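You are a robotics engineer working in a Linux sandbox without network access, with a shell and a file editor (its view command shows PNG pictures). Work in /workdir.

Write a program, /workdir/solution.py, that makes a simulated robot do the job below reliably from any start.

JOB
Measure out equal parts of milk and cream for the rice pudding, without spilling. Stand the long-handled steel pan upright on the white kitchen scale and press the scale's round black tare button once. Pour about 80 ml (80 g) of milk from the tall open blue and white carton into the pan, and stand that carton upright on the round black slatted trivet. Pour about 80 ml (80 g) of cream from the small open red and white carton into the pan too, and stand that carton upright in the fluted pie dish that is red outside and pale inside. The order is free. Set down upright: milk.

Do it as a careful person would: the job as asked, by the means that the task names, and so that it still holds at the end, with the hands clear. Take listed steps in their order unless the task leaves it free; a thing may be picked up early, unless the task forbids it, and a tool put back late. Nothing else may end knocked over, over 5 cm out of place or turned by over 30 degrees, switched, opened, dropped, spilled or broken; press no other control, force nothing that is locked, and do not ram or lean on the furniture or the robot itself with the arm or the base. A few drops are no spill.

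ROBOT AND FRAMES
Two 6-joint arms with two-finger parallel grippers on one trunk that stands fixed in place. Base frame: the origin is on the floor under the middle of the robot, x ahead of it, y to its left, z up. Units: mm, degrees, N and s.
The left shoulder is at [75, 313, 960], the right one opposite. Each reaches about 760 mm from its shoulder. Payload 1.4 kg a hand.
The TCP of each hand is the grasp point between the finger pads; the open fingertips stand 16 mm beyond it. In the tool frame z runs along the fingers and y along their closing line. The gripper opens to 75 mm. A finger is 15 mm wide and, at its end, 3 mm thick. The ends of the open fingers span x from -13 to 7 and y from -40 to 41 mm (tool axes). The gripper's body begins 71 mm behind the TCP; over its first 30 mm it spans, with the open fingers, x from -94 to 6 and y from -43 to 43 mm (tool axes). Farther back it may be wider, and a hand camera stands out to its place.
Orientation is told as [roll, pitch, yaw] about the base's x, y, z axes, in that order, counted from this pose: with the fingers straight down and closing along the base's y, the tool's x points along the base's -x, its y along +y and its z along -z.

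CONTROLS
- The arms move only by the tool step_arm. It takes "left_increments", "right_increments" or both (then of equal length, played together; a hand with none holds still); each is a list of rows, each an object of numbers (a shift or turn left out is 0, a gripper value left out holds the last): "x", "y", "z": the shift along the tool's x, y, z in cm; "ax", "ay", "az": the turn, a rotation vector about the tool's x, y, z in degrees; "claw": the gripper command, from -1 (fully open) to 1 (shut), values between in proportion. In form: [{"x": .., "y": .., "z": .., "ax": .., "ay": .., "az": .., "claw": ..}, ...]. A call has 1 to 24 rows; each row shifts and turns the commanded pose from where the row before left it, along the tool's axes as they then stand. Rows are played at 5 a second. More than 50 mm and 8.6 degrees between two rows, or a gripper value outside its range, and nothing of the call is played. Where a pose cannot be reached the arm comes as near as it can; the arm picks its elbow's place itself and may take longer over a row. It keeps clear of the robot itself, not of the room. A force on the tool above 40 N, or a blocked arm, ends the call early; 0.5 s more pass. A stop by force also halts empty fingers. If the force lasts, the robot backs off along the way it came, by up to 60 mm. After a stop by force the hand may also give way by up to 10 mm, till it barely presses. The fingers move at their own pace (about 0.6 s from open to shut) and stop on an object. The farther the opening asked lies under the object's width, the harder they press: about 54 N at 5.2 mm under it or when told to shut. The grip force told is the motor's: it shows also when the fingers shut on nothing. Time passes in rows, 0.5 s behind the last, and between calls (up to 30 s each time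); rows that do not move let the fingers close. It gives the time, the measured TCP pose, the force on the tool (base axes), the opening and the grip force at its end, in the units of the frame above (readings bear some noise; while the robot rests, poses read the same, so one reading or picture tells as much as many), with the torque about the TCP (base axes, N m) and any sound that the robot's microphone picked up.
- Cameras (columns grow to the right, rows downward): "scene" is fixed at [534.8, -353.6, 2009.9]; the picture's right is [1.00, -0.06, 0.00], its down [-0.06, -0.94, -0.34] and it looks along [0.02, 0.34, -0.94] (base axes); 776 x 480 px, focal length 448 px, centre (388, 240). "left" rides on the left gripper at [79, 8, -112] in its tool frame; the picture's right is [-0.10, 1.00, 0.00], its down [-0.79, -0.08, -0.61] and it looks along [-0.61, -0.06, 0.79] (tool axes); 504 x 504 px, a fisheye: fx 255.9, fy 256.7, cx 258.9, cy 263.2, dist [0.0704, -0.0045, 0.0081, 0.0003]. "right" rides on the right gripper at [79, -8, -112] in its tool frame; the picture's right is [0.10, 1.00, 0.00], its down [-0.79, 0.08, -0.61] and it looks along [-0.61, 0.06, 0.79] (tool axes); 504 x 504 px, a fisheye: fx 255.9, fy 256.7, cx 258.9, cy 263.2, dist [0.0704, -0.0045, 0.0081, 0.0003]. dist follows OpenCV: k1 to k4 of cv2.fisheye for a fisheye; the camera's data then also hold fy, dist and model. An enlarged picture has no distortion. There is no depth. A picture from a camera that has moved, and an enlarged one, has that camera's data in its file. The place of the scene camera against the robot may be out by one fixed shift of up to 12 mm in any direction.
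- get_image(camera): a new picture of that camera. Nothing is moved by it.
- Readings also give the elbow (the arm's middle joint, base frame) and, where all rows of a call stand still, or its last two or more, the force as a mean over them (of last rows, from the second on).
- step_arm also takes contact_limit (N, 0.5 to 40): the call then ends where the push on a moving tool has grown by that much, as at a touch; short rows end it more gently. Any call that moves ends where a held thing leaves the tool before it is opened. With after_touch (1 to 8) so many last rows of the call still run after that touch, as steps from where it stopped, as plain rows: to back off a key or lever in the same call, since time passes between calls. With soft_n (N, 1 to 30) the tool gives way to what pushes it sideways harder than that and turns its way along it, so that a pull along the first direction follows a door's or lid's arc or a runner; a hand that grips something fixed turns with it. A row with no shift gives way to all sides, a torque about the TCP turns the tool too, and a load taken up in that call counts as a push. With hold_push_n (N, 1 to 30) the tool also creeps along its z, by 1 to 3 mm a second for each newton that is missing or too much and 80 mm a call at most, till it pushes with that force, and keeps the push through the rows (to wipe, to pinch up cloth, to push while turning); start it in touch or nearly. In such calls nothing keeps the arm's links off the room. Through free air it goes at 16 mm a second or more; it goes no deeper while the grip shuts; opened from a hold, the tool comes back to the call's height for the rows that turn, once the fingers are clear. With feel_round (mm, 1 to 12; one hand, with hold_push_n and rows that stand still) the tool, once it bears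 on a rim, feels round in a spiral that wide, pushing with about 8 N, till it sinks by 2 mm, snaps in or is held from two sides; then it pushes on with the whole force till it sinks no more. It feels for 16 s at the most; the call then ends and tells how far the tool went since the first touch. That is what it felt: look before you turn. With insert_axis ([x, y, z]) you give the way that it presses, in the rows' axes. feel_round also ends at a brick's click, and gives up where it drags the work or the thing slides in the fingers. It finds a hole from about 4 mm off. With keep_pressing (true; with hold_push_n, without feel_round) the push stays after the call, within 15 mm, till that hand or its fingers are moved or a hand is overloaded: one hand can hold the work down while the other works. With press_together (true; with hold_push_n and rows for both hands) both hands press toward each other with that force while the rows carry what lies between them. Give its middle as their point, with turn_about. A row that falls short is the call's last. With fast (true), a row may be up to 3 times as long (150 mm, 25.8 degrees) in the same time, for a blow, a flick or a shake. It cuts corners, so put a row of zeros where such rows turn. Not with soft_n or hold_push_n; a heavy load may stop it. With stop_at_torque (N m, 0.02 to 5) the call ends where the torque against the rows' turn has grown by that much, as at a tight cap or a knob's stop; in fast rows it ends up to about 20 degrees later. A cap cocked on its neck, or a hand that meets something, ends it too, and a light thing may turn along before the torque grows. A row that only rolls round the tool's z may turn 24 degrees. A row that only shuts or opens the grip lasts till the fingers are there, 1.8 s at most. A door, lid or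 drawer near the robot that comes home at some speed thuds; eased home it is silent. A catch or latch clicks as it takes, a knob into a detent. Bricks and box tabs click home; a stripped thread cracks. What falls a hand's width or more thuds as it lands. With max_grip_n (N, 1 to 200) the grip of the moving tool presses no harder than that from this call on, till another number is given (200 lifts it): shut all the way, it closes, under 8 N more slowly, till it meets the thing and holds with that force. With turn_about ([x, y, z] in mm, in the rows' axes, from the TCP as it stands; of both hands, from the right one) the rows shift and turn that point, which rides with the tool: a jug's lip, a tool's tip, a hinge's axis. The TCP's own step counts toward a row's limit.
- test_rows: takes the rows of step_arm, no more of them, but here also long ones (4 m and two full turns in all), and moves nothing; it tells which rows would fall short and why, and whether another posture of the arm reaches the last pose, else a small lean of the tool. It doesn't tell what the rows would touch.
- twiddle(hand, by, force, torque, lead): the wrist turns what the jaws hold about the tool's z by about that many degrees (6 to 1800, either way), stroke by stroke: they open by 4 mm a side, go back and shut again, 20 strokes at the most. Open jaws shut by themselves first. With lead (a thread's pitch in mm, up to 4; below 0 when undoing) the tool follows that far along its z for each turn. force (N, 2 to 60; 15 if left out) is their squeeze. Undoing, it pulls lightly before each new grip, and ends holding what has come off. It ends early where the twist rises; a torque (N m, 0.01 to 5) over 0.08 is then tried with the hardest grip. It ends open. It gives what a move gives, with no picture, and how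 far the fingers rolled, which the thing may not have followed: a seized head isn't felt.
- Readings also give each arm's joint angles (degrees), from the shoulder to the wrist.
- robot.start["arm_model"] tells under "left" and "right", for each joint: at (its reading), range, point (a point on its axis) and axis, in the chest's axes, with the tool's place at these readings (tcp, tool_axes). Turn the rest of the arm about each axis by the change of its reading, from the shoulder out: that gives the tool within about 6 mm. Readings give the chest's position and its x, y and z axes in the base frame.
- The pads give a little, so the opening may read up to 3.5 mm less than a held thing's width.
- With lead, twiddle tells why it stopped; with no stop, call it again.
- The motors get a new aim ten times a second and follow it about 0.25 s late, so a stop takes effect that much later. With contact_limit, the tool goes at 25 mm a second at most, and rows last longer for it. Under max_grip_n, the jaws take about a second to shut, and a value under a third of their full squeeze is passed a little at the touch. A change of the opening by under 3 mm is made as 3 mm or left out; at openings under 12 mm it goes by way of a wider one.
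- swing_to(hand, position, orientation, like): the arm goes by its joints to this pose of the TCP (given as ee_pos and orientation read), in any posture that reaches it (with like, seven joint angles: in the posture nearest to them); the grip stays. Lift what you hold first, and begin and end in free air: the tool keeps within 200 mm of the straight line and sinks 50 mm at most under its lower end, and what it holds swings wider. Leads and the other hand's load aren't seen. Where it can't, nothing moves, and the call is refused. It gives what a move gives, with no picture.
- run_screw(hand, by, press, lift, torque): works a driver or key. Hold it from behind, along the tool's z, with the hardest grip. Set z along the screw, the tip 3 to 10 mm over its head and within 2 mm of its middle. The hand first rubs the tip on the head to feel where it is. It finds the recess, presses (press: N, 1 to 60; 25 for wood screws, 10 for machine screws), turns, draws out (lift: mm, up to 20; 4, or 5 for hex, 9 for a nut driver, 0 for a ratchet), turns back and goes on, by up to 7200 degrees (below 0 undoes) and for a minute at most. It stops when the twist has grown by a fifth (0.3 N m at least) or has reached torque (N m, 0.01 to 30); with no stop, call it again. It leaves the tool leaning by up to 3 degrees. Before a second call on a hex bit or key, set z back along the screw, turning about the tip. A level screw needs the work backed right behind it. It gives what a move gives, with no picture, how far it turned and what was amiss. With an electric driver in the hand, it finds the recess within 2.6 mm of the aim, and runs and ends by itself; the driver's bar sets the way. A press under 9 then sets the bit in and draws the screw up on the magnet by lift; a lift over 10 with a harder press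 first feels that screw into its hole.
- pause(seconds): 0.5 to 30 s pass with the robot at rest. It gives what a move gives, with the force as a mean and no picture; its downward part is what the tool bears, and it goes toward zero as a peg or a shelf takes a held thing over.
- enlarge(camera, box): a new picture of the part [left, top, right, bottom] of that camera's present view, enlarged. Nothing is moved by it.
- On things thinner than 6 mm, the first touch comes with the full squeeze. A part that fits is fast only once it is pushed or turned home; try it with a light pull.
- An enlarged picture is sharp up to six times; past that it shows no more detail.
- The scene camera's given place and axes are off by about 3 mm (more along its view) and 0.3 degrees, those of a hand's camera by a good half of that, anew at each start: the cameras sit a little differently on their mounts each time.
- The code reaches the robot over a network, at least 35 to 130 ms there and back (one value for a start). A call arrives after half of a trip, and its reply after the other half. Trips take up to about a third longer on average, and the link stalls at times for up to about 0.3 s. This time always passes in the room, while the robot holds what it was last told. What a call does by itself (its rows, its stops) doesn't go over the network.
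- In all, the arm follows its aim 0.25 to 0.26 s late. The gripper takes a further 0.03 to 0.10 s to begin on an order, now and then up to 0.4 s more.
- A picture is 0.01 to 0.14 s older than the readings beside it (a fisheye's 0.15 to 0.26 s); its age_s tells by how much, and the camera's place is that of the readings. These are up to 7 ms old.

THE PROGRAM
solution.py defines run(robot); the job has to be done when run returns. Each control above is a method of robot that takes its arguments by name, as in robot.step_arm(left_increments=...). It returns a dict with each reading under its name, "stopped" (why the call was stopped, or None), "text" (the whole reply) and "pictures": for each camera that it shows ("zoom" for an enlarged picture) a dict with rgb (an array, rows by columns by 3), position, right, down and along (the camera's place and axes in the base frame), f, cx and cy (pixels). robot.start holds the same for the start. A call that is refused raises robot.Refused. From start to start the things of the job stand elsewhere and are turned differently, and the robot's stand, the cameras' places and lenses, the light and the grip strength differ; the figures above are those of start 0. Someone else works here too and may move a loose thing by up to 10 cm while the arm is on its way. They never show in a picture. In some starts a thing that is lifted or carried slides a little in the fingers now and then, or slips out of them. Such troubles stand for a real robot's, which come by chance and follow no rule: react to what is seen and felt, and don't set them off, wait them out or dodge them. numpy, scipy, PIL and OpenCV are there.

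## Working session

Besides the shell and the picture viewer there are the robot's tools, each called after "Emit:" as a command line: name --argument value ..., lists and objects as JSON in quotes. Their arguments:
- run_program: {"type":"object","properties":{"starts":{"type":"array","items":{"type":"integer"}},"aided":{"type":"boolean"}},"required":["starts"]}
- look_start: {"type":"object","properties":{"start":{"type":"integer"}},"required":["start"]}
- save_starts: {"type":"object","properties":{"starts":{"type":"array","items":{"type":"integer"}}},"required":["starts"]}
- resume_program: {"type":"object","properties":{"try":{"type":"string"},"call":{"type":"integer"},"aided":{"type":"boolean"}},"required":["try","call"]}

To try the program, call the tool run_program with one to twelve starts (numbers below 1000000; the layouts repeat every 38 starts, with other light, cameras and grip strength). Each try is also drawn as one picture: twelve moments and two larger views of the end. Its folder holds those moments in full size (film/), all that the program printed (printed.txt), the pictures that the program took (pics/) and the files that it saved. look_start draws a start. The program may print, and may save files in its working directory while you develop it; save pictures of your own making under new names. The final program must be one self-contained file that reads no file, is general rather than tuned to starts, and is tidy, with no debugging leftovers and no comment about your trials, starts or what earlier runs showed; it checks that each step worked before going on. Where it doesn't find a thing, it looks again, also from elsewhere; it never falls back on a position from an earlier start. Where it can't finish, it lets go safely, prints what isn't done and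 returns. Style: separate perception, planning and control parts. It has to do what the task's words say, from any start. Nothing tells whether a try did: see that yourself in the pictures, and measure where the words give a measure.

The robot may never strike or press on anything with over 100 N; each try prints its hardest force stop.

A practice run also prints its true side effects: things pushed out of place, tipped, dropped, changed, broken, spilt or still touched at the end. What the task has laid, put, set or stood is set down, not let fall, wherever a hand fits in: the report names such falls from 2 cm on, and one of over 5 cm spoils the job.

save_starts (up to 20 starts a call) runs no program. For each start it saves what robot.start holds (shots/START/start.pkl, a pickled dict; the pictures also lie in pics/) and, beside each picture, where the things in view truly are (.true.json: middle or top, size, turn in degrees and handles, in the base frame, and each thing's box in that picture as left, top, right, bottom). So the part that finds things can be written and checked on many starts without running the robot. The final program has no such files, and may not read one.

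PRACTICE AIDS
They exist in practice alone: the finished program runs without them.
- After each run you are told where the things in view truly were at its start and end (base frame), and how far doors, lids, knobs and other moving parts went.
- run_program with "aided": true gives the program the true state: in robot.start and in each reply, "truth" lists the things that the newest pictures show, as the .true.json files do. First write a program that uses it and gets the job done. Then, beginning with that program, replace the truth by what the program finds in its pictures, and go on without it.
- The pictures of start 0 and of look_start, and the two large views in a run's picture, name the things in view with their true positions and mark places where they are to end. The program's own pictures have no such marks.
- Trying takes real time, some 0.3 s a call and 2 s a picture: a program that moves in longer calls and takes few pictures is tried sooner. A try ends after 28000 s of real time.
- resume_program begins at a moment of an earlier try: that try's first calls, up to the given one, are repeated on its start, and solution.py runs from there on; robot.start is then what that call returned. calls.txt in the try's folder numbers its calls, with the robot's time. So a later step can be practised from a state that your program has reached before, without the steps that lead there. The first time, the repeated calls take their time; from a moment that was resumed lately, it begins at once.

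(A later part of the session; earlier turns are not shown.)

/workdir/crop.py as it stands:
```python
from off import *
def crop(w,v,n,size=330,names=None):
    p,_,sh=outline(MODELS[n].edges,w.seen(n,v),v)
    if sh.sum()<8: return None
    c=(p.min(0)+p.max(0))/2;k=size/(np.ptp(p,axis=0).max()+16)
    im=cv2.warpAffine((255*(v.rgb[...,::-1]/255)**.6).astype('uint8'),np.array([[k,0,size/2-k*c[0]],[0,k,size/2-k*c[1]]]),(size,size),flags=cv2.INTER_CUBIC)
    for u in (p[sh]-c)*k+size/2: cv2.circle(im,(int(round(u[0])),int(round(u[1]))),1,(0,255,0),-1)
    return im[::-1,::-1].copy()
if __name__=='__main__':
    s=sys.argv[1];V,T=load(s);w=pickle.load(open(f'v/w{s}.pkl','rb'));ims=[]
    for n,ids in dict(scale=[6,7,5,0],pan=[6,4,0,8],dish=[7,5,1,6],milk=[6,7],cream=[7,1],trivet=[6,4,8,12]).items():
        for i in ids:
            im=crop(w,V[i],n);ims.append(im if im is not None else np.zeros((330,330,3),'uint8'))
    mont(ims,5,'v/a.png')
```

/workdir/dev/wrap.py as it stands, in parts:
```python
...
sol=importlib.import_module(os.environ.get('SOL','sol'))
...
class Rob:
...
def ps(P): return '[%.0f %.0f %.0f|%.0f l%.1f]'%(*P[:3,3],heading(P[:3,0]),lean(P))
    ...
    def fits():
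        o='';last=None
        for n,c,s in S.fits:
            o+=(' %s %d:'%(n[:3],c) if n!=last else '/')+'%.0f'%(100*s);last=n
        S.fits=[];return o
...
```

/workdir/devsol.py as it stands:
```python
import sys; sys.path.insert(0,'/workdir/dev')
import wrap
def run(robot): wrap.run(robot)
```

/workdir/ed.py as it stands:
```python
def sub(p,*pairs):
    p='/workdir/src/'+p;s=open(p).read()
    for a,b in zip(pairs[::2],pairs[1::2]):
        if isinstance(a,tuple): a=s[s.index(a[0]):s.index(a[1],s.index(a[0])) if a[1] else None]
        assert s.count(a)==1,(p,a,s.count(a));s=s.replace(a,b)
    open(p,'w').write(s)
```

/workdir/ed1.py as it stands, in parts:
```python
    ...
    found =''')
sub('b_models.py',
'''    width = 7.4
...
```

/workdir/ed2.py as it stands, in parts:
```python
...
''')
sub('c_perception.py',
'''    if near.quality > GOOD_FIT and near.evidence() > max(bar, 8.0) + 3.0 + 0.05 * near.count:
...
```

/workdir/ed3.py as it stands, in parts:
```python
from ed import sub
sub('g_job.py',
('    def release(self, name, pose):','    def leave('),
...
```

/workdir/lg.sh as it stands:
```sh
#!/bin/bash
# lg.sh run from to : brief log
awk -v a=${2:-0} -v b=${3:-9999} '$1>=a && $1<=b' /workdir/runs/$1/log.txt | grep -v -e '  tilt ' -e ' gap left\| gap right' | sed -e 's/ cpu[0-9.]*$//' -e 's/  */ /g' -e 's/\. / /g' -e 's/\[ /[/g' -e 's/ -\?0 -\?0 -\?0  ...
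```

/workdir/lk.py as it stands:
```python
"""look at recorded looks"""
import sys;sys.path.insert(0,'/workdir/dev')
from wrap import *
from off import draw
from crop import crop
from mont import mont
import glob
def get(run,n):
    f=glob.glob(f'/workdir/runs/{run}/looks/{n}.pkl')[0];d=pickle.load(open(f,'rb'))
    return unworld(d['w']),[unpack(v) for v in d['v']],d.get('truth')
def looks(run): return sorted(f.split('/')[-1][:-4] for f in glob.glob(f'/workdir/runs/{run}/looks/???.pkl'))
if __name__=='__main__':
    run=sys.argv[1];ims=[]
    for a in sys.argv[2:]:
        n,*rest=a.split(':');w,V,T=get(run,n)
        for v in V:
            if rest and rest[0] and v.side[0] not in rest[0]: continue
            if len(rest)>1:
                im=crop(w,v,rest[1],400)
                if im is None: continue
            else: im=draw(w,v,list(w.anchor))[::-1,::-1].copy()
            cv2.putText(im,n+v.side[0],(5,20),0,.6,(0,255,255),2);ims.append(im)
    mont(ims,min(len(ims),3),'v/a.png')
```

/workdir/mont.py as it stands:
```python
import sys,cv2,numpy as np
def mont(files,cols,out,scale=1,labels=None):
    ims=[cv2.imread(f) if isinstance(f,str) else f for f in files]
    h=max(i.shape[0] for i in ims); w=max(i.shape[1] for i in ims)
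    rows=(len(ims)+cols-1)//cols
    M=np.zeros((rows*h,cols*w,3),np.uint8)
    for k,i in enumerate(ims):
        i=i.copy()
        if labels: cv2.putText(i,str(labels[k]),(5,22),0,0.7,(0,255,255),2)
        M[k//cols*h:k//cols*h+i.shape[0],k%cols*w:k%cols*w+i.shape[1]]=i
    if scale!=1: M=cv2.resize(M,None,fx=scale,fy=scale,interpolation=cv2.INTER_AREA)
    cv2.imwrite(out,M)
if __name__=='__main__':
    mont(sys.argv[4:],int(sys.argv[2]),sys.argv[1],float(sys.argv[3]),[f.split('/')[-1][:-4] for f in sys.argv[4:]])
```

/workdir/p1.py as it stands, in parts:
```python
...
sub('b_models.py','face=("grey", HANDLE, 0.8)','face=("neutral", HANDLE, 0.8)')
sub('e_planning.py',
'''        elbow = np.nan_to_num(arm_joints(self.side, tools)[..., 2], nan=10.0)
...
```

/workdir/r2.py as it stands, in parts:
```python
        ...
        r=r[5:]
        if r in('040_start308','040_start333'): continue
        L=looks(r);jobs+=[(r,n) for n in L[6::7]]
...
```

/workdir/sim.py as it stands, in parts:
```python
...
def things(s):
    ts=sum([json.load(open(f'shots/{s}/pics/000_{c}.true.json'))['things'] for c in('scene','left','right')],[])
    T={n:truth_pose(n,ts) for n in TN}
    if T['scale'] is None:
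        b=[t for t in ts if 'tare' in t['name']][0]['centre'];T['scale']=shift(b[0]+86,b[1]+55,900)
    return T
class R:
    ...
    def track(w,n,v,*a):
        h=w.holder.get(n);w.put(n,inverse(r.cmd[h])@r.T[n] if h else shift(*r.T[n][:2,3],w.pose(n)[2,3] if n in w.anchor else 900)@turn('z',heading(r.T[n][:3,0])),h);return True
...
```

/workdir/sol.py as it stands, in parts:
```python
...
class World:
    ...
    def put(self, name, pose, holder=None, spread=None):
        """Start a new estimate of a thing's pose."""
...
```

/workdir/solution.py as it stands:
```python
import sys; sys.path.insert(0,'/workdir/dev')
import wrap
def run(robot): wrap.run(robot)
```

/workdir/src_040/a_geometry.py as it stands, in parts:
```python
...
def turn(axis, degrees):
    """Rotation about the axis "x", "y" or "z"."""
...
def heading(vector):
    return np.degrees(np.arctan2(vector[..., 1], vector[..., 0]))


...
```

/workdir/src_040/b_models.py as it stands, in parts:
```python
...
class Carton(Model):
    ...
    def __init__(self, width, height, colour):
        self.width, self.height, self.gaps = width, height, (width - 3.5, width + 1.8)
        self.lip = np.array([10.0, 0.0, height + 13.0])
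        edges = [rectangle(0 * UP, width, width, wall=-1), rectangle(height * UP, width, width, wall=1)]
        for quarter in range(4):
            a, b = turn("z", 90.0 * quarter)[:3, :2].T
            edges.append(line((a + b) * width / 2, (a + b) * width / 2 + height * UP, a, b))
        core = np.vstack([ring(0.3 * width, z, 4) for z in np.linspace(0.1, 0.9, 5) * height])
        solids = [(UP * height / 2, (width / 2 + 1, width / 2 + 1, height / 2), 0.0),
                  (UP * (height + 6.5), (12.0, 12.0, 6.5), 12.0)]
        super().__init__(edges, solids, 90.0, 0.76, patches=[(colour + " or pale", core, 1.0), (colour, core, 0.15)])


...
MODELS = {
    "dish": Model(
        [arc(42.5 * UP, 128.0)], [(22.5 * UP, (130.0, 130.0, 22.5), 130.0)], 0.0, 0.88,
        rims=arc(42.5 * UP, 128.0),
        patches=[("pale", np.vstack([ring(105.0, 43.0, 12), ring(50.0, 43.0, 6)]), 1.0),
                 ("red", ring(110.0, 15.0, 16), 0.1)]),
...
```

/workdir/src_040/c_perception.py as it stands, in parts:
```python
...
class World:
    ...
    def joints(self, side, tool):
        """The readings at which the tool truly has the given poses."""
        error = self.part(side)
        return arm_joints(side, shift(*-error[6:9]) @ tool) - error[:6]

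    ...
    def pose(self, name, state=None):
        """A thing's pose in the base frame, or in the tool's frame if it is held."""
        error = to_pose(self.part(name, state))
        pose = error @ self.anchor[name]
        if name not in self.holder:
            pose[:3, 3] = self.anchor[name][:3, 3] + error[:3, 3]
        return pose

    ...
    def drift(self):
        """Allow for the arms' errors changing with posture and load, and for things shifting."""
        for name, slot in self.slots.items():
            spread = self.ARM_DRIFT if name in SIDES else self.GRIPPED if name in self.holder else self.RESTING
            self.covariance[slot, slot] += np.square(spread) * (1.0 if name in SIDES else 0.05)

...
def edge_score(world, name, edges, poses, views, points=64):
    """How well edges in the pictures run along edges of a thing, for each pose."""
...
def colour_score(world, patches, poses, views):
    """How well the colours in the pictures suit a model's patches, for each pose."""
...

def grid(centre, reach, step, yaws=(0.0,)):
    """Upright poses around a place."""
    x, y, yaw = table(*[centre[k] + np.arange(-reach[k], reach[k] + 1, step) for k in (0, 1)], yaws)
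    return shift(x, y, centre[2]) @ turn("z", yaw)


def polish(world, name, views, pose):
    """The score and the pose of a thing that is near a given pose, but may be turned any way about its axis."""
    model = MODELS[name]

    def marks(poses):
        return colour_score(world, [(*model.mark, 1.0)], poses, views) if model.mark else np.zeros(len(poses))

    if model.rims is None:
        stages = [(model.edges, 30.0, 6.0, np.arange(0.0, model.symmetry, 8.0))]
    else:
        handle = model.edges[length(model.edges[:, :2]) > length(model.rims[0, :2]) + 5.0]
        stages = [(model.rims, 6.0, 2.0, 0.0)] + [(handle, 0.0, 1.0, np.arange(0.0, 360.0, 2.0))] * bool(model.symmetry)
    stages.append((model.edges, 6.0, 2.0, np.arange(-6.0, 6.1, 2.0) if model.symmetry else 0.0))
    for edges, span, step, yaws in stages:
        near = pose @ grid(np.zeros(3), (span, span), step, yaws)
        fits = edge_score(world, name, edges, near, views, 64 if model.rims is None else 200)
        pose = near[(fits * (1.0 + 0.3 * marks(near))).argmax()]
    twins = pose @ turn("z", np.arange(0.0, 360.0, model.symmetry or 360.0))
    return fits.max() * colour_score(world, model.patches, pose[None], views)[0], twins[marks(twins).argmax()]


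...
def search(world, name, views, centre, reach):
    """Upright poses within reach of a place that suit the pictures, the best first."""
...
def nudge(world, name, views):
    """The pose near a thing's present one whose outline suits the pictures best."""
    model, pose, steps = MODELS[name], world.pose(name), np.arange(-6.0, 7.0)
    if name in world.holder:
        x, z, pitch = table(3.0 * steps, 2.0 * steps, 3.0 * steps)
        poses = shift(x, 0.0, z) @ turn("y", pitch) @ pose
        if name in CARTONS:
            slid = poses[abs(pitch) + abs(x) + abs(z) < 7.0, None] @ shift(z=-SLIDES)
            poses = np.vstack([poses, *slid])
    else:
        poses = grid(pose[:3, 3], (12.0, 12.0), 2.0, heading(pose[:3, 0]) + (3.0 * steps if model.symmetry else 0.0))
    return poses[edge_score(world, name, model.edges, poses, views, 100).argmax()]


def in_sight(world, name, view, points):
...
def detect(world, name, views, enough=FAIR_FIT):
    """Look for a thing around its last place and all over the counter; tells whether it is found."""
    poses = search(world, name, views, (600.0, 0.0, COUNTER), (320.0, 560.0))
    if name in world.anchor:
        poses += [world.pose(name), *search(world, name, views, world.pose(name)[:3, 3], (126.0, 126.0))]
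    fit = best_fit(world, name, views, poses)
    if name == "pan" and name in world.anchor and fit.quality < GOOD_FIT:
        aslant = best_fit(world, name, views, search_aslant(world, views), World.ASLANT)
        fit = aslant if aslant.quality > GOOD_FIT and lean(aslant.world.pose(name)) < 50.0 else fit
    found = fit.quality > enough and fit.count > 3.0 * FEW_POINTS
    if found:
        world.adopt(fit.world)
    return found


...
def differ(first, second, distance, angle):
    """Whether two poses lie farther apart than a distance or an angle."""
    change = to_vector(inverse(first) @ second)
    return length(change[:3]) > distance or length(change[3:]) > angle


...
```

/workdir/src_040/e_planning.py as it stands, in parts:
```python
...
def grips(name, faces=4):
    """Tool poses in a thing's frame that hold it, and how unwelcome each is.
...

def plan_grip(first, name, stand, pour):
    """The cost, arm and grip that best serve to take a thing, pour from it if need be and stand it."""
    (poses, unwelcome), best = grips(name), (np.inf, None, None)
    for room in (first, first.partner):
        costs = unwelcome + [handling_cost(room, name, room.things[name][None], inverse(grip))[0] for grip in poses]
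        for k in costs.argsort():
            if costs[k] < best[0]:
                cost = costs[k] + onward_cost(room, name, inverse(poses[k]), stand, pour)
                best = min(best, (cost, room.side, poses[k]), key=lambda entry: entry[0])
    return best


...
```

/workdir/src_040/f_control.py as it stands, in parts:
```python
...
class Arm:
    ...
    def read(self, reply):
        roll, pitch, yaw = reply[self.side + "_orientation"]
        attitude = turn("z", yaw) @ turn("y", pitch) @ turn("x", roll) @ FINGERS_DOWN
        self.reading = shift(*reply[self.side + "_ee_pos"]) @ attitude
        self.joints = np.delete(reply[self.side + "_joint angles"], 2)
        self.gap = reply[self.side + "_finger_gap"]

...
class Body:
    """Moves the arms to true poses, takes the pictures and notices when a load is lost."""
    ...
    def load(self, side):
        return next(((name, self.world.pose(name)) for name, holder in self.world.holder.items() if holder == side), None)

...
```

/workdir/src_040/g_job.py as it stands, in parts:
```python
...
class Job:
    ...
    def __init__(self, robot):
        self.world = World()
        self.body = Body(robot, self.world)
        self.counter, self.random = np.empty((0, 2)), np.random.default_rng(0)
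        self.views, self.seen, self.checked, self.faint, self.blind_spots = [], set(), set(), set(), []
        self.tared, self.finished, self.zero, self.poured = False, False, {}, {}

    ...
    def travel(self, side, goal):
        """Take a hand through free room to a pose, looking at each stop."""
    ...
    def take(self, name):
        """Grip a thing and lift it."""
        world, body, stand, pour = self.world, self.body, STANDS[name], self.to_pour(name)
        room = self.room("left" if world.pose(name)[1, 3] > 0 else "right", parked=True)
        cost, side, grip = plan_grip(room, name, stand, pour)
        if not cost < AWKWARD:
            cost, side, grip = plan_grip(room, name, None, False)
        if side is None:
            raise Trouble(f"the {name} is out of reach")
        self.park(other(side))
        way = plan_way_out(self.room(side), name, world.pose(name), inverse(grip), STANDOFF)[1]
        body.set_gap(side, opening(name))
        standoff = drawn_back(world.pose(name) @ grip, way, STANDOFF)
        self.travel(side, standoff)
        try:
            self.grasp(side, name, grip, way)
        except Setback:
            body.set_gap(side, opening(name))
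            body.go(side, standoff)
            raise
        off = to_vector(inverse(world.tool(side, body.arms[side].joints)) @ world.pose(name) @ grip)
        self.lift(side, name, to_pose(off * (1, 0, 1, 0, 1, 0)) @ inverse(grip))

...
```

```bash
cd /workdir; python3 - <<'E'
import pickle,numpy as np
R=pickle.load(open('/tmp/r2.pkl','rb'));yaws=np.arange(-180,180,2.)
for k in (0,0.1,0.2,0.4,1):
    err=[abs(yaws[(e*(1+.3*mk)*(k+fc)).argmax()]) for r,n,o,e,mk,fc in R]
    print(k,np.mean(np.array(err)<10))
E
W=230 ./lg.sh 040_start311 150 185 | grep -v ' go \| route ' ; echo ....; W=230 ./lg.sh 040_start334 478 520 | grep -v ' route '; echo ...;  W=230 ./lg.sh 040_start313 50 100 | grep -v ' route \| go '; grep -h settle runs/040*/log.txt | cut -c1-100
```

```text
0 0.91324200913242
0.1 0.908675799086758
0.2 0.908675799086758
0.4 0.908675799086758
1 0.9041095890410958
153 215.5 look dis 91:106 mil 124:106 cre 85:81 sca 96:101 pan 106:87 tri 61:116 
158 223.5 look dis 94:112 mil 142:110 cre 59:66/89/87 sca 127:98 pan 145:93 tri 70:110 Dcre[-0.8 1.6 -0 -0.1 -0.1 4.7]
162 230.3 look dis 57:111 mil 136:99 cre 47:95 sca 84:94 pan 112:107 tri 56:57/79/67/62/62 
170 239.3 !!! Lost trivet
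170 239.3 look dis 57:111 mil 136:81 cre 47:95 sca 78:96 pan 105:105 tri 58:53/74/65/84/50 dis 57:111 mil 136:88 cre 47:94 sca 78:96 pan 105:106 tri 58:49/76/54/70/44/41 
171 242.0 FIND trivet
174 243.1 look dis 57:109 mil 136:96 cre 47:92 sca 87:101 pan 110:117 tri 56:42/77/67/72 Dpan[-1.4 -1.6 0 0 0 0.1]
179 250.2 look dis 57:113 mil 146:102 cre 47:90 sca 70:98 pan 136:99 tri 80:103 Dtri[-0.5 4.5 -0 -0 0 0.1]
183 256.1 look dis 57:111 mil 128:108 cre 47:89 sca 67:96 pan 76:89 tri 105:64/104/105 Dtri[-5.2 -7.4 -0.1 0.1 -0.4 0 ]
....
478 507.4 go right [-2.2 0.5 1.2 0 -0.2 0.2] gap53
479 509.0 bear right off [1 0.2 2.2] F-0.3
484 512.9 settle cream True [-1.4 -0.7 -0 -0.6 0.5 0.2]
485 514.3 go right [1.9 -0.3 0.9 0.2 0.7 0.2] gap75
486 517.3 go right [10.6 -0.6 1.6 -0.1 1.9 0.2] gap75
489 518.4 look dis 125:98 mil 0:0 cre 58:57/85/86/47/67 sca 109:101 pan 117:108 tri 0:0 Dcre[-4.6 -3.3 0 0 -0 -11.4] Dr[1.7 -0.4 2.6]
489 518.4 PARK right
493 524.1 look dis 111:104 mil 14:110 cre 55:51/55/54 sca 169:104 pan 184:108 tri 10:122 Dsca[-2 -0.2 0 0 -0 0.1] Dr[1.8 -1.4 1.2]
497 530.9 look dis 91:107 mil 45:86 cre 45:49/52/50/51 sca 147:105 pan 160:109 tri 23:132 Ddis[-1.9 1.2 0] Dmil[6.4 -1.3 0 0 0 -8.4] Dr[1.4 0.7 1 ]
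497 530.9 NEED cream
503 535.7 look dis 306:81 mil 45:88 cre 129:53/71/71 sca 179:102 pan 198:107 tri 23:121 Dmil[1.7 0.6 0 -0 0 -2.2]
503 535.7 !!! Lost cream
503 535.7 FIND cream
506 539.8 look dis 91:109 mil 45:93 cre 45:54/47/44 sca 147:104 pan 160:107 tri 23:115 
510 546.0 look dis 117:89 mil 0:0 cre 59:72/66/67/36 sca 143:109 pan 169:118 tri 0:0 Dr[-0.8 2.4 -1.2]
514 551.5 look dis 117:91 mil 26:108 cre 57:46/61/65/37 sca 164:105 pan 182:110 tri 11:91 Dr[0 -0.1 -1.6]
520 560.5 look dis 108:101 mil 0:0 cre 53:41/52/48/51 sca 172:106 pan 185:113 tri 10:133 
...
 52 80.4 look dis 74:110 mil 86:111 cre 54:112 sca 139:98 pan 118:63/64/79/45/15/13 tri 14:117 rel[1.1 -1 1.2 0 0.1 0 ]
 57 86.4 bear left off [0.6 -0.5 -0.7] F3.8
 61 91.5 trim left off [0.1 -0.9 -2.9] bias [-0 -0.3 0.6 -0.7 0.1 0.1] F3.8
 64 92.6 look dis 75:106 mil 110:112 cre 54:115 sca 138:97 pan 104:62/48 tri 14:128 held[469 259 944|88 l0.1] F3.8 gap7.0
 64 92.6 PARK right
 64 92.6 LEAVE pan scale [577 -11 918|1 l0.3]
 68 100.8 look dis 114:110 mil 70:90 cre 76:107 sca 178:99 pan 121:93/84 tri 6:0 Dpan[3.7 -4.1 1.9 -0.2 -1.7 -2.1] Dl[-0.1 0.9 -1.2] held[446 116 948|65 l1.5] F3.8 gap7.0
 69 104.3 STOPPED stopped in row 6 (left hand): the held thing left the tool; the commanded pose is now the measured one time: 104.3
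 70 105.0 !!! Lost pan
 70 105.0 FIND pan
 73 106.1 look dis 115:110 mil 101:91 cre 113:92 sca 97:94 pan 158:25/31/20/29/24/17 tri 12:52 
 78 114.3 look dis 77:109 mil 90:102 cre 67:100 sca 73:82 pan 189:11/19/30/26/12 tri 51:53/59/59 
 82 120.6 look dis 95:111 mil 74:96 cre 84:108 sca 110:89 pan 204:13/14/21/36/31/12 tri 72:67/62/68 Dmil[-1.2 -2 0 0 0 -0.9] Dtri[7.9 3.8 0]
 82 120.6 found pan 133:66/9/31/12/26/28/27/6/86/89/89/89/89
 82 120.6 TAKE pan
 82 120.6 grip 2.8 left (-41 -48 61|-38 34 12)
 82 120.6 PARK right
 87 139.4 look dis 98:104 mil 101:92 cre 54:113 sca 130:92 pan 161:109 tri 71:106 Dtri[0.9 4 -0] Dl[-0.8 -1.7 0.1]
 91 142.6 look dis 96:108 mil 87:95 cre 54:109 sca 142:91 pan 166:92 tri 75:87 rel[48.3 -11.4 32.3 0.5 -0.3 -0.3]
 95 145.7 look dis 96:107 mil 76:90 cre 54:112 sca 147:92 pan 156:94 tri 69:82 rel[39.6 -8.3 28.6 -0.2 -0 0.1]
 99 149.0 look dis 96:109 mil 64:89 cre 54:113 sca 162:91 pan 148:88 tri 61:92 rel[27.1 -7.2 17 0.1 0.1 0.2]
307 324.1   settle milk True [ 0.9 -1.6  1.2 -0.7  0.9  1.2]
464 483.3   settle cream True [ 0.9  1.1 -0.5  0.2  0.3 -0.6]
308 332.3   settle milk True [-1.5 -0.3 -0.1  0.1 -0.5 -0.7]
459 481.6   settle cream True [ 0.5  0.8  4.4  0.   2.1 -0.5]
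362 391.2   settle milk True [-1.3  0.1 -6.  -0.4 -3.2  0.2]
554 594.9   settle cream True [ 2.  -0.1  0.2 -0.3  2.6  0. ]
361 416.6   settle milk True [ 0.8 -0.1 -1.1  0.5 -0.1 -0.3]
516 583.0   settle cream True [ 1.9 -1.  -0.1 -0.4  2.2  0.8]
357 399.5   settle milk True [-0.6 -1.4  0.1 -0.3  0.1  0.3]
519 560.2   settle cream True [ 0.4  1.   0.5  0.1  0.5 -0.7]
320 352.1   settle milk True [-0.8 -0.2  2.4  0.5  1.3  0.1]
471 509.9   settle cream True [ 2.4 -1.6 -0.9 -0.8  1.3  0.9]
320 344.7   settle milk True [-1.   2.4  1.5  0.8  0.5 -0.9]
484 512.9   settle cream True [-1.4 -0.7 -0.  -0.6  0.5  0.2]
312 355.5   settle milk True [-0.1  0.4 -0.5  0.2 -0.4 -0.4]
466 523.5   settle cream True [ 0.1 -1.7  1.8 -0.7 -0.3 -0. ]
313 328.8   settle milk True [ 0.4 -0.7  0.9  0.3  0.8  0.2]
484 499.6   settle cream True [ 2.6 -0.3  0.4 -0.2  0.7 -0.4]
313 328.1   settle milk True [-2.   0.   1.5  0.5  0.2  0.3]
467 479.1   settle cream True [ 0.5 -1.1  0.6 -0.7  0.8  0.7]
317 367.9   settle milk True [-0.5  0.1 -1.1 -0.   0.1  0.1]
476 542.2   settle cream True [ 2.7 -1.7 -0.5 -0.9  1.6  0.7]
```

```bash
cd /workdir; W=230 ./lg.sh 040_start334 455 480 | grep -v ' route '; W=230 ./lg.sh 040_start334 520 600 | grep -v ' route ';  python3 lk.py 040_start334 477:r 489:r 493:r:cream 497:r:cream 510:r:cream 514:r:cream
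```

```text
459 484.2 trim right off [0.3 0.4 15.4] bias [-0.1 0.2 -0.8 0.9 -0 -0 ] F1.7
462 485.3 look PRI 0:100 dis 77:93 mil 51:101 sca 111:104 pan 143:112 tri 0:0 Dpan[0.8 0.2 -0.1 0 0 2.4] Dr[-0.6 1.1 2.4] held[730 -145 981|123 l1.4] F1.7 gap53.1
462 485.3 LEAVE cream dish [760 -297 907|91 l0.4]
466 491.3 look PRI 0:100 dis 86:92 mil 31:79/100/92 sca 118:107 pan 153:107 tri 0:0 Dmil[-11.9 -0.7 0 -0 -0.1 18.2] held[732 -165 976|117 l0.3] F1.7 gap53.1
470 496.9 look PRI 0:100 dis 101:94 mil 0:0 sca 88:108 pan 96:114 tri 0:0 Dr[0 0.9 -5 ] held[765 -293 964|91 l0.4] F1.7 gap53.1
471 499.6 go right [-40.3 0.5 -10.8 -0 -4.4 -0 ] gap53
473 501.9 trim right off [1.2 -0.6 -15.9] bias [-0.1 0.4 -0 1.1 -0 -0 ] F0.9
476 502.9 look PRI 0:100 dis 139:76/85/89 mil 0:0 sca 88:107 pan 103:110 tri 0:0 Ddis[1.2 2.7 -0.1 0.2 0.4 -0.1] Dr[0.5 0.6 3 ] held[765 -296 914|90 l0.7] F0.9 gap53.1
477 505.2 go right [7.1 0.6 1.9 0 1.5 0.2] gap53
478 507.4 go right [-2.2 0.5 1.2 0 -0.2 0.2] gap53
479 509.0 bear right off [1 0.2 2.2] F-0.3
520 560.5 look dis 108:101 mil 0:0 cre 53:41/52/48/51 sca 172:106 pan 185:113 tri 10:133 
524 570.6 look dis 71:101 mil 53:92 cre 30:64/68/46/44 sca 142:101 pan 136:101 tri 64:79/80/80 Dmil[-3 5.1 -0.1 0 0 0.3]
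528 580.4 look dis 90:98 mil 19:110 cre 52:59/54/50 sca 147:100 pan 139:111 tri 40:103 
532 589.9 look dis 64:100 mil 59:105 cre 30:52/58/39/46 sca 124:108 pan 157:114 tri 56:96 Dmil[3.1 -3.8 -0 0 0 -1.9]
536 597.4 look dis 62:104 mil 91:112 cre 6:81 sca 127:105 pan 137:112 tri 66:100 Dtri[0.6 3.7 0.2]
540 604.8 look dis 54:103 mil 110:110 cre 18:43 sca 105:102 pan 124:117 tri 71:108 Dmil[1.6 1.1 -0.1 0 0 -1.9]
544 612.0 look dis 41:112 mil 85:109 cre 33:73/79/84/63 sca 114:104 pan 143:111 tri 54:111 Dcre[2.8 0.7 -0.1 0 -0 4 ]
544 612.0 found cre 131:30/65/62/34
544 612.0 PARK left
548 620.7 look dis 78:108 mil 70:111 cre 51:69/74/71/52/51/65 sca 126:102 pan 133:109 tri 45:105 Dcre[-0.2 2 -0.1 0 -0 1.5]
548 620.7 PARK right
552 627.3 look dis 83:106 mil 89:102 cre 40:46/47/43/51 sca 112:101 pan 123:96 tri 58:98 Dr[1.6 0.2 1.8]
555 630.0 look dis 81:109 mil 88:101 cre 40:44/44/47/56 sca 112:100 pan 123:95 tri 59:99 
555 630.0 END cpu 151 {'milk': 81, 'cream': 80}Traceback (most recent call last):
  File "/workdir/lk.py", line 15, in <module>
    n,*rest=a.split(':');w,V,T=get(run,n)
                               ~~~^^^^^^^
  File "/workdir/lk.py", line 9, in get
    f=glob.glob(f'/workdir/runs/{run}/looks/{n}.pkl')[0];d=pickle.load(open(f,'rb'))
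      ~~~~~~~~~~~~~~~~~~~~~~~~~~~~~~~~~~~~~~~~~~~~~~~^^^
IndexError: list index out of range
```

```bash
cd /workdir; python3 lk.py 040_start334 476:r 489:r 493:r:cream 497:r:cream 510:lr:cream 514:lr:cream 544:lr:cream 548:lr:cream; ls runs/040_start334/film
```

```text
00_0s.png
01_26s.png
02_76s.png
03_99s.png
04_127s.png
05_164s.png
06_222s.png
07_275s.png
08_341s.png
09_425s.png
10_530s.png
11_630s.png
```

View /workdir/v/a.png

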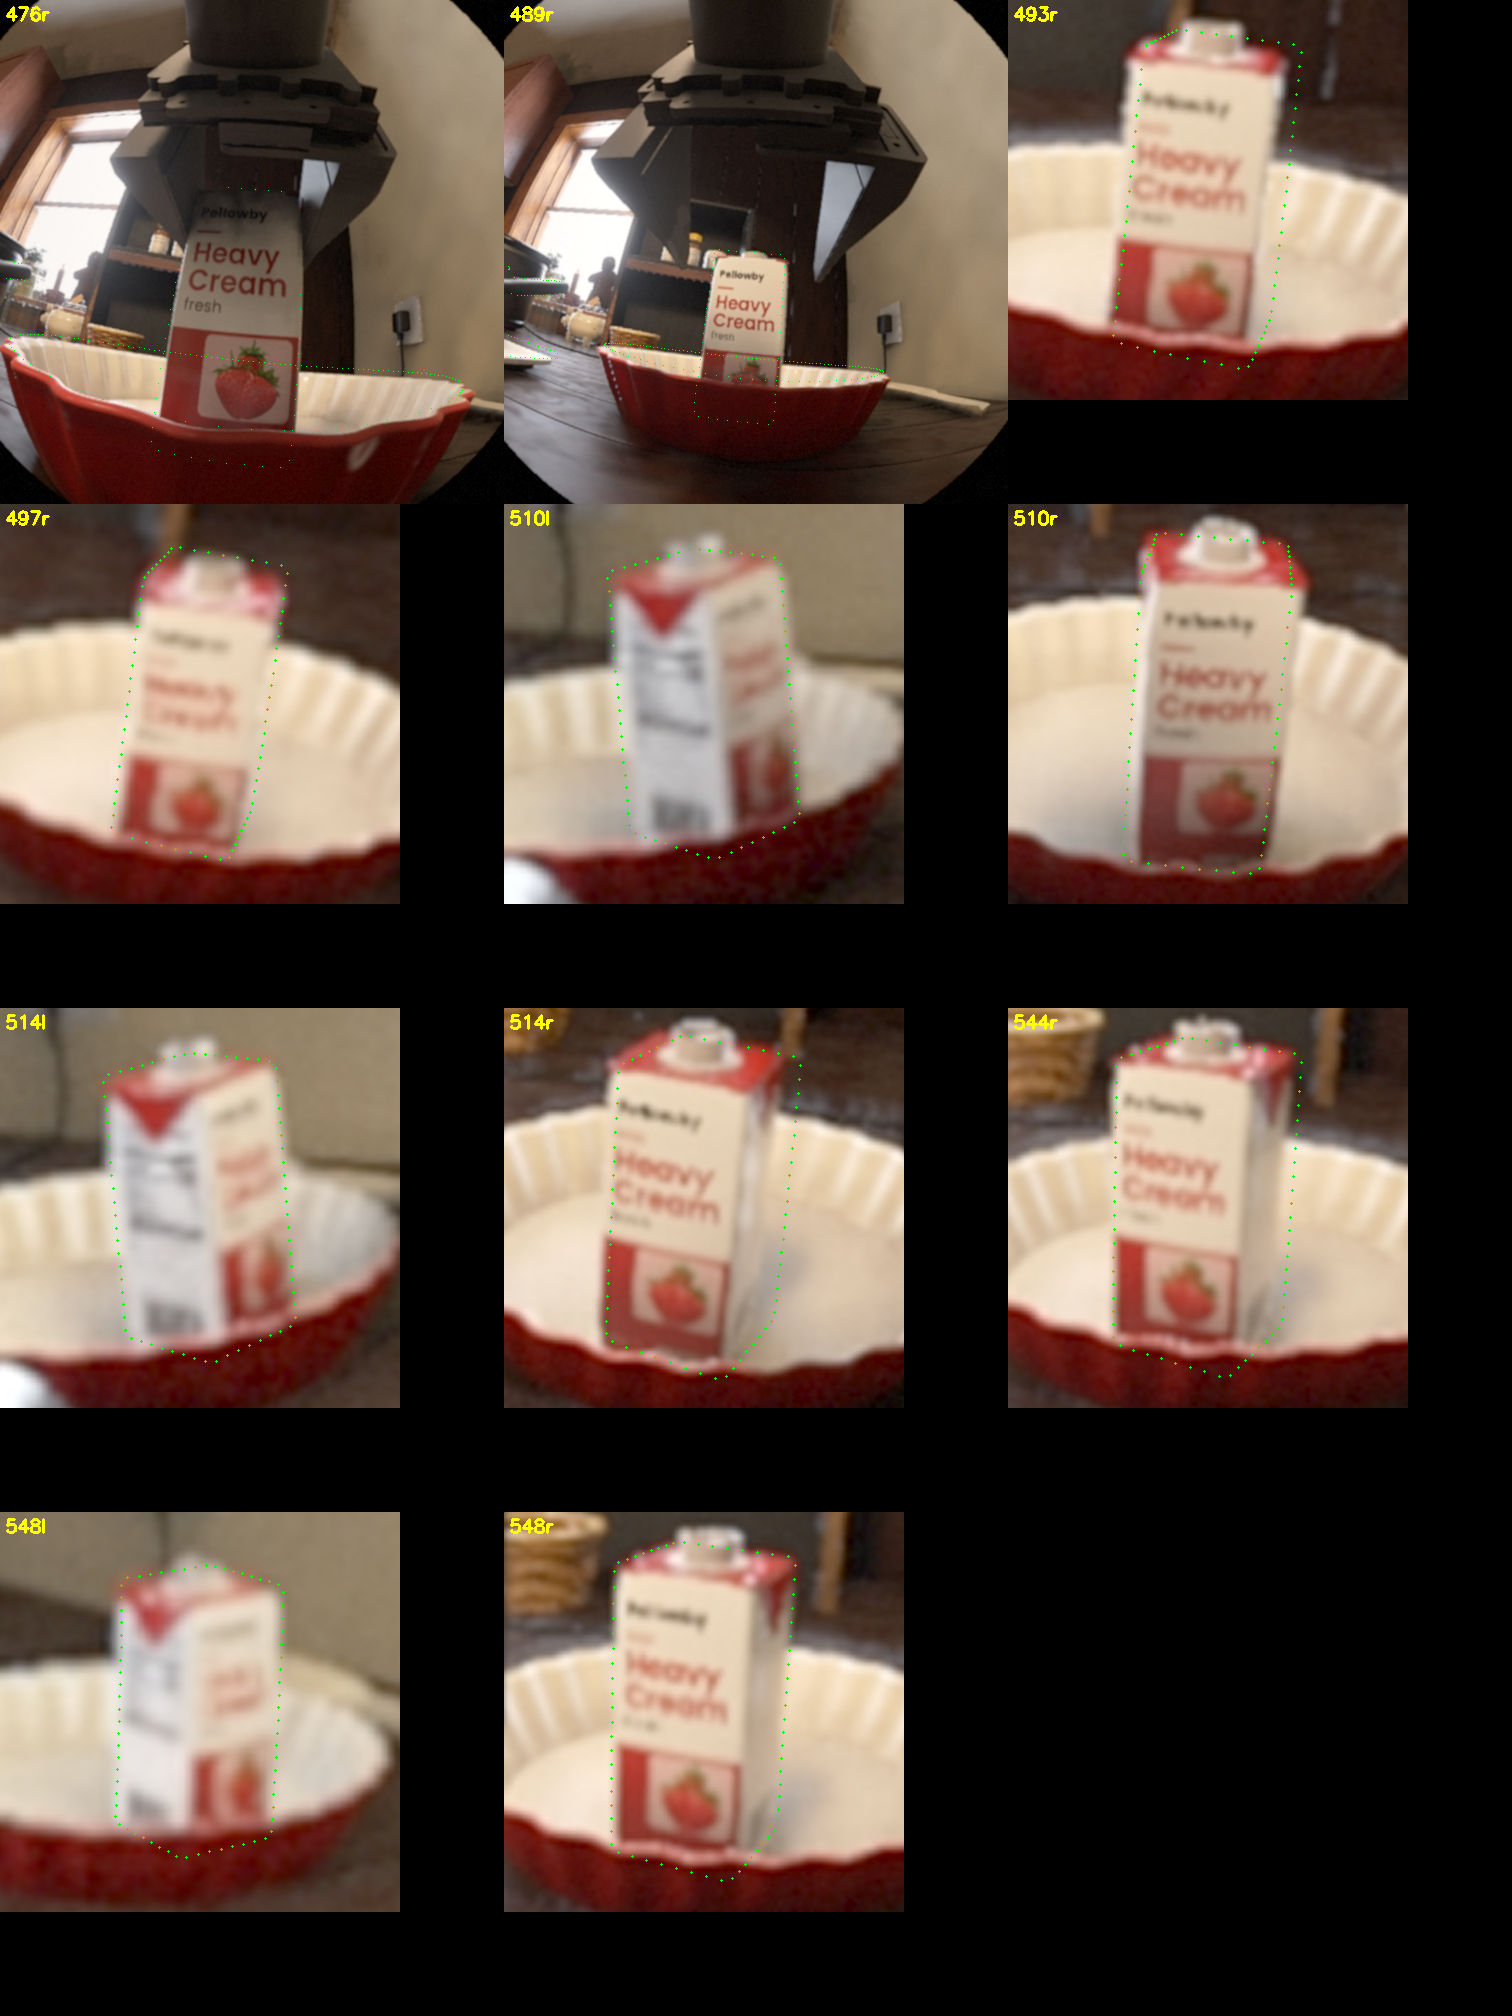

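```bash
cd /workdir; python3 - <<'E'
from ed import sub
sub('b_models.py','(width - 3.5, width + 1.8)','(width - 8.0, width + 1.8)')
sub('c_perception.py','''def grid(centre, reach, step, yaws=(0.0,)):''','''def turn_score(world, name, poses, views):
    """How well the colours that tell how a thing is turned suit the pictures, for each pose."""
    model, score = MODELS[name], np.ones(len(poses))
    if model.mark:
        score += 0.3 * colour_score(world, [(*model.mark, 1.0)], poses, views)
    if model.mark and model.face:
        score *= 0.2 + colour_score(world, [model.face], poses, views)
    return score


def grid(centre, reach, step, yaws=(0.0,)):''',
'''    model = MODELS[name]

    def marks(poses):
        return colour_score(world, [(*model.mark, 1.0)], poses, views) if model.mark else np.zeros(len(poses))

    if model.rims is None:''','''    model = MODELS[name]
    if model.rims is None:''',
'near[(fits * (1.0 + 0.3 * marks(near))).argmax()]','near[(fits * turn_score(world, name, near, views)).argmax()]',
'''    return fits.max() * colour_score(world, model.patches, pose[None], views)[0], twins[marks(twins).argmax()]''',
'''    pose = twins[turn_score(world, name, twins, views).argmax()]
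    return fits.max() * colour_score(world, model.patches, pose[None], views)[0], pose''',
'''            poses = np.vstack([poses, *slid])
    else:
        poses = grid(pose[:3, 3], (12.0, 12.0), 2.0, heading(pose[:3, 0]) + (3.0 * steps if model.symmetry else 0.0))
    return poses[edge_score(world, name, model.edges, poses, views, 100).argmax()]''',
'''            poses = np.vstack([poses, *slid])
        weights = 1.0
    else:
        poses = grid(pose[:3, 3], (12.0, 12.0), 2.0, heading(pose[:3, 0]) + (3.0 * steps if model.symmetry else 0.0))
        weights = turn_score(world, name, poses, views)
    return poses[(weights * edge_score(world, name, model.edges, poses, views, 100)).argmax()]''',
'''        poses += [world.pose(name), *search(world, name, views, world.pose(name)[:3, 3], (126.0, 126.0))]''',
'''        poses += [world.pose(name), nudge(world, name, views)]
        poses += search(world, name, views, world.pose(name)[:3, 3], (126.0, 126.0))''')
sub('e_planning.py','''def plan_grip(first, name, stand, pour):
    """The cost, arm and grip that best serve to take a thing, pour from it if need be and stand it."""
    (poses, unwelcome), best = grips(name), (np.inf, None, None)
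''','''def plan_grip(first, name, stand, pour, tried):
    """The cost, arm and grip that best serve to take a thing, pour from it if need be and stand it.

    tried holds the tool poses of earlier attempts; a grip that has failed more than once is shunned.
    """
    (poses, unwelcome), best = grips(name), (np.inf, None, None)
    failures = np.array([sum(not differ(tool, old, 10.0, 6.0) for old in tried) for tool in first.things[name] @ poses])
    unwelcome = unwelcome + 2.0 * (failures - 1).clip(0)
''')
sub('g_job.py','plan_grip(room, name, stand, pour)','plan_grip(room, name, stand, pour, self.tried_grips)',
'plan_grip(room, name, None, False)','plan_grip(room, name, None, False, self.tried_grips)',
'''        self.views, self.seen, self.checked, self.faint, self.blind_spots = [], set(), set(), set(), []
''','''        self.views, self.seen, self.checked, self.faint = [], set(), set(), set()
        self.blind_spots, self.tried_grips = [], []
''',
'''        self.travel(side, standoff)
        try:''','''        self.travel(side, standoff)
        self.tried_grips.append(world.pose(name) @ grip)
        try:''')
E
./build.sh; awk 'length>124' src/*.py; cat sim.py; sed -n 120,175p dev/wrap.py
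```

```text
"""kinematic dry run with perfect perception"""
import sol,sys,time,pickle,json,traceback
from sol import *
from off import truth_pose,TN,read_pose
np.set_printoptions(precision=1,suppress=True,linewidth=200)
def things(s):
    ts=sum([json.load(open(f'shots/{s}/pics/000_{c}.true.json'))['things'] for c in('scene','left','right')],[])
    T={n:truth_pose(n,ts) for n in TN}
    if T['scale'] is None:
        b=[t for t in ts if 'tare' in t['name']][0]['centre'];T['scale']=shift(b[0]+86,b[1]+55,900)
    return T
class R:
    class Refused(Exception): pass
    def __init__(s,n,seed):
        s.start=pickle.load(open(f'shots/{n}/start.pkl','rb'));s.T=things(n);s.t=0;s.rng=np.random.default_rng(seed+1000*int(n));s.mv=s.rng.choice(list(TN)) if seed else None;s.mt=s.rng.uniform(40,200)
        s.cmd={h:read_pose(s.start,h) for h in SIDES};s.gap={h:75 for h in SIDES};s.held={};s.vol=dict(milk=s.rng.uniform(140,300),cream=s.rng.uniform(120,220));s.g=0;s.wet=-9;s.tare=0;s.calls=0;s.pics=0;s.minc=99;s.ev=[]
    def rep(s):
        r=dict(time=s.t,stopped=None,text='')
        for h in SIDES:
            P=s.cmd[h];r[h+'_ee_pos']=P[:3,3];r[h+'_orientation']=Rotation.from_matrix(P[:3,:3]@np.diag([-1.,1,-1])).as_euler('xyz',degrees=True);r[h+'_joint angles']=np.insert(arm_joints(h,P),2,0);r[h+'_finger_gap']=s.gap[h]
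        return r
    def flow(s,dt):
        s.t+=dt
        for h,(n,P) in s.held.items():
            s.T[n]=s.cmd[h]@P
            if n!='pan' and lean(s.T[n])>30:
                m=MODELS[n];w=m.width-2;th=np.radians(lean(s.T[n]));z=np.linspace(0,m.height,200)
                hs=np.arange(0,40,.25)[:,None];V=(np.clip(w/2-10+((m.lip[2]-z)*np.cos(th)+hs)/np.sin(th),0,w).mean(1)*w*m.height/1000);H=np.interp(s.vol[n],V,hs[:,0])
                q=min(.7*H**1.5*dt,max(s.vol[n]-V[0],0));s.vol[n]-=q;s.g+=q;s.wet=s.t if q>.02 else s.wet
        if s.mv and s.t>s.mt and s.mv not in [n for n,P in s.held.values()] and not(s.mv in('scale','pan') and s.tare) and not any(length(s.T[s.mv][:2,3]-s.T[k][:2,3])<70 for k in s.T if k!=s.mv):
            for _ in range(50):
                a=s.rng.uniform(0,6.3);d=s.rng.uniform(40,100);P=shift(d*np.cos(a),d*np.sin(a))@s.T[s.mv]@turn('z',s.rng.uniform(-25,25));pts=carry(P,MODELS[s.mv].skin)
                if P[0,3]>s.T['scale'][0,3]-170 and P[0,3]<s.T['scale'][0,3]+(170 if s.mv=='dish' else 80) and all(MODELS[k].distance(s.T[k],pts).min()>8 for k in s.T if k!=s.mv) and all(ball_distance(pts,arm_balls(arm_frames(h,arm_joints(h,s.cmd[h])),75)).min()>120 for h in SIDES):
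                    s.T[s.mv]=P;s.ev.append(f'MOVE {s.mv}');s.mv=None;break
    def step_arm(s,**k):
        s.calls+=1
        for i in range(max(map(len,k.values()))):
            for h in SIDES:
                if h+'_increments' not in k: continue
                r=k[h+'_increments'][i];v=np.array([r.get(a,0) for a in('x','y','z','ax','ay','az')])*[10,10,10,1,1,1];assert length(v[:3])<=50 and length(v[3:])<=8.6
                s.cmd[h]=s.cmd[h]@to_pose(v);q=arm_joints(h,s.cmd[h]);assert np.isfinite(q).all()
                if 'claw' in r:
                    g=37.5*(1-r['claw']);p=s.cmd[h][:3,3]
                    if g<1 and h not in s.held and s.gap[h]>1:
                        for n in STANDS:
                            if MODELS[n].distance(s.T[n],p[None])[0]<0: s.held[h]=n,inverse(s.cmd[h])@s.T[n];s.ev.append(f'{h[0]}:{n}')
                    if h in s.held and g>MODELS[s.held[h][0]].width: del s.held[h]
                    s.gap[h]=MODELS[s.held[h][0]].width if h in s.held else g
                if length(carry(s.cmd[h],FINGERTIP[None])[0]-carry(s.T['scale'],BUTTON[None])[0])<6: s.tare=1
            s.flow(.2)
        s.flow(.6);return s.rep()
    def swing_to(s,hand,position,orientation,like): s.cmd[hand]=read_pose({hand+'_ee_pos':position,hand+'_orientation':orientation},hand);s.flow(3);return s.rep()
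    def pause(s,seconds): s.flow(seconds+.1);return s.rep()
_route=sol.route
def troute(room,*a):
    t=time.time();r=_route(room,*a)
    if VERB and a[3]: print(room.side,a[3][0],'%.1fs'%(time.time()-t),*[np.r_[(hand_pose(*x)@a[3][1])[:3,3],x[3]].round() for x in r])
    return r
sol.route=troute;import os;VERB=os.environ.get('V');sol.MAX_SETBACKS=4
def go(n,seed):
    r=R(n,seed);sol.FRICTION=sol.FRICTION*0+1e-3;sol.STIFFNESS=sol.STIFFNESS*0+1e5
    sol.Arm.correct=lambda s,w=0:False
    def views(b): b.wait(.5);r.pics+=2;return [type('V',(),dict(joints=b.joints(),side='x'))]
    def track(w,n,v,*a):
        h=w.holder.get(n);w.put(n,inverse(r.cmd[h])@r.T[n] if h else shift(*r.T[n][:2,3],w.pose(n)[2,3] if n in w.anchor else 900)@turn('z',heading(r.T[n][:3,0])),h);return True
    def weigh(j,sides=0): r.pics+=1;r.flow(.15);return round(r.g+389*(1-r.tare)-min(7,r.g)*(r.t-r.wet<2))
    sol.Body.views=views;sol.Body.close_up=lambda *a:None;sol.track=sol.detect=track;sol.calibrate=lambda w,v:1;sol.Job.weigh=weigh
    oi=sol.Setback.__init__;sol.Setback.__init__=lambda s,*a:(r.ev.append('!'+a[0]),Exception.__init__(s,*a))[1]
    t=time.time();print(n,seed,end=' ')
    try: run(r)
    except Exception: print(traceback.format_exc()[-300:])
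    print('    t%.0f calls %d pics %d cpu %.0f g%.0f'%(r.t,r.calls,r.pics,time.time()-t,r.g),r.ev,flush=True)
if __name__=='__main__':
    for n in sys.argv[2:]: go(n,int(sys.argv[1]))
    hook(B,'go',after=gone)
    hook(sol.Doser,'step',after=lambda r,d,t,*a:log('    tilt %.1f g %s rate %.1f step %.2f'%(t,d.grams,d.rate,r)))
    oi=sol.Setback.__init__
    def init(s,*a): S.grasp=None;log('!!!',type(s).__name__,*a);Exception.__init__(s,*a)
    sol.Setback.__init__=init
    hook(J,'__init__',after=lambda r,j,*a:setattr(S,'job',j))
def run(robot,resume=None,stop=None):
    S.f=open('log.txt','w');install();t0=time.process_time()
    r=Rob(robot)
    if stop:
        def halt(j,*a):
            if stop(j): raise StopIteration
        hook(sol.Job,'step',before=halt)
    if resume:
        d=pickle.load(open(resume,'rb'));S.n=int(resume.split('/')[-1][:3])
        def init(j,robot):
            j.world=unworld(d['w']);j.__dict__.update(d['job']);j.views=[unpack(v) for v in j.views];b=j.body=sol.Body.__new__(sol.Body)
            b.robot,b.world,b.time,b.arms=robot,j.world,0,d['arms'];b.lenses={h:unpack(v) for h,v in d['lenses'].items()};S.job=j
        sol.Job.__init__=init;sol.Job.survey=lambda j:None
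    try: sol.run(r)
    except StopIteration: pass
    except Exception:
        log(traceback.format_exc());print(traceback.format_exc()[-600:])
    log('END cpu %.0f'%(time.process_time()-t0),S.job.poured)
```

```bash
cd /workdir; python3 - <<'E'
s=open('sim.py').read()
s=s.replace("return [type('V',(),dict(joints=b.joints(),side='x'))]","return [type('V',(),dict(joints=b.joints(),side='x'))]*2").replace("sol.Body.views=views;","sol.Body.views=views;sol.follow_print=lambda *a:False;")
open('sim.py','w').write(s)
E
(timeout 500 python3 sim.py 2 12 29 4 > /tmp/s1.txt 2>&1 &) ; cat > r3.py <<'E'
from lk import *
for n in ('099','103','148','166','513'):
    w,V,T=get('040_start308',n)
    if n!='099' and n!='103' and len(sys.argv)>1: P=w.pose('pan');w.put('pan',P@turn('z',6-heading(P[:3,0])))
    w.drift();a=ps(w.pose('pan'));r=track(w,'pan',V);print(n,a,r,ps(w.pose('pan')))
E
python3 r3.py; python3 r3.py 1; sleep 100; cat /tmp/s1.txt
```

```text
099 [578 -222 918|-0 l0.0] True [580 -223 918|12 l0.0]
103 [578 -222 918|-0 l0.0] True [580 -223 918|12 l0.0]
148 [579 -223 917|-93 l0.0] True [578 -220 917|151 l0.0]
166 [579 -222 917|-121 l0.0] True [580 -224 917|-97 l0.0]
513 [579 -226 916|-101 l0.1] True [575 -227 916|5 l0.0]
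099 [578 -222 918|-0 l0.0] True [580 -223 918|12 l0.0]
103 [578 -222 918|-0 l0.0] True [580 -223 918|12 l0.0]
148 [579 -223 917|6 l0.0] True [580 -221 917|6 l0.0]
166 [579 -222 917|6 l0.0] True [581 -224 917|6 l0.0]
513 [579 -226 916|6 l0.1] True [575 -227 916|5 l0.1]
12 2 Done: 78 g of milk and 79 g of cream are in the pan.
    t380 calls 182 pics 233 cpu 23 g157 ['l:pan', 'MOVE trivet', '!trivet', 'l:milk', 'r:cream']
29 2 Done: 77 g of milk and 79 g of cream are in the pan.
    t368 calls 175 pics 218 cpu 27 g156 ['r:pan', 'l:milk', 'r:cream']
4 2 Done: 77 g of milk and 79 g of cream are in the pan.
    t370 calls 181 pics 229 cpu 27 g156 ['r:pan', 'r:milk', 'r:cream']
```

```bash
cd /workdir; python3 - <<'E'
import glob,collections
c=collections.defaultdict(list)
for r in sorted(glob.glob('runs/0*_start*')):
    b=int(r[5:8]);s=int(r.split('start')[1].split('_')[0])
    if b>=28 and b not in(29,30,32,35,36,37,38,39): c[s%38].append(b)
for l in range(38): print(l,c[l],end='; ')
E
cp devsol.py solution.py; rm -rf src_041; cp -r src src_041; df -h /workdir | tail -1
```

```text
0 [28, 28]; 1 [28, 40]; 2 [31, 33]; 3 [28, 40]; 4 [31, 40]; 5 [34]; 6 [34]; 7 [31, 40]; 8 [34]; 9 [28, 40]; 10 [34]; 11 [28, 31]; 12 [34]; 13 [28, 33]; 14 [31]; 15 [34]; 16 [31]; 17 [28, 31]; 18 [31, 33]; 19 [34]; 20 [34]; 21 [34]; 22 [34]; 23 [31]; 24 [34]; 25 [31, 33, 40]; 26 [28]; 27 [28]; 28 [34]; 29 [40]; 30 [31, 33, 40]; 31 [40]; 32 [28, 31]; 33 [40]; 34 [33]; 35 [40]; 36 [28]; 37 [40]; /dev/vda        252G   20G   62G  25% /
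```

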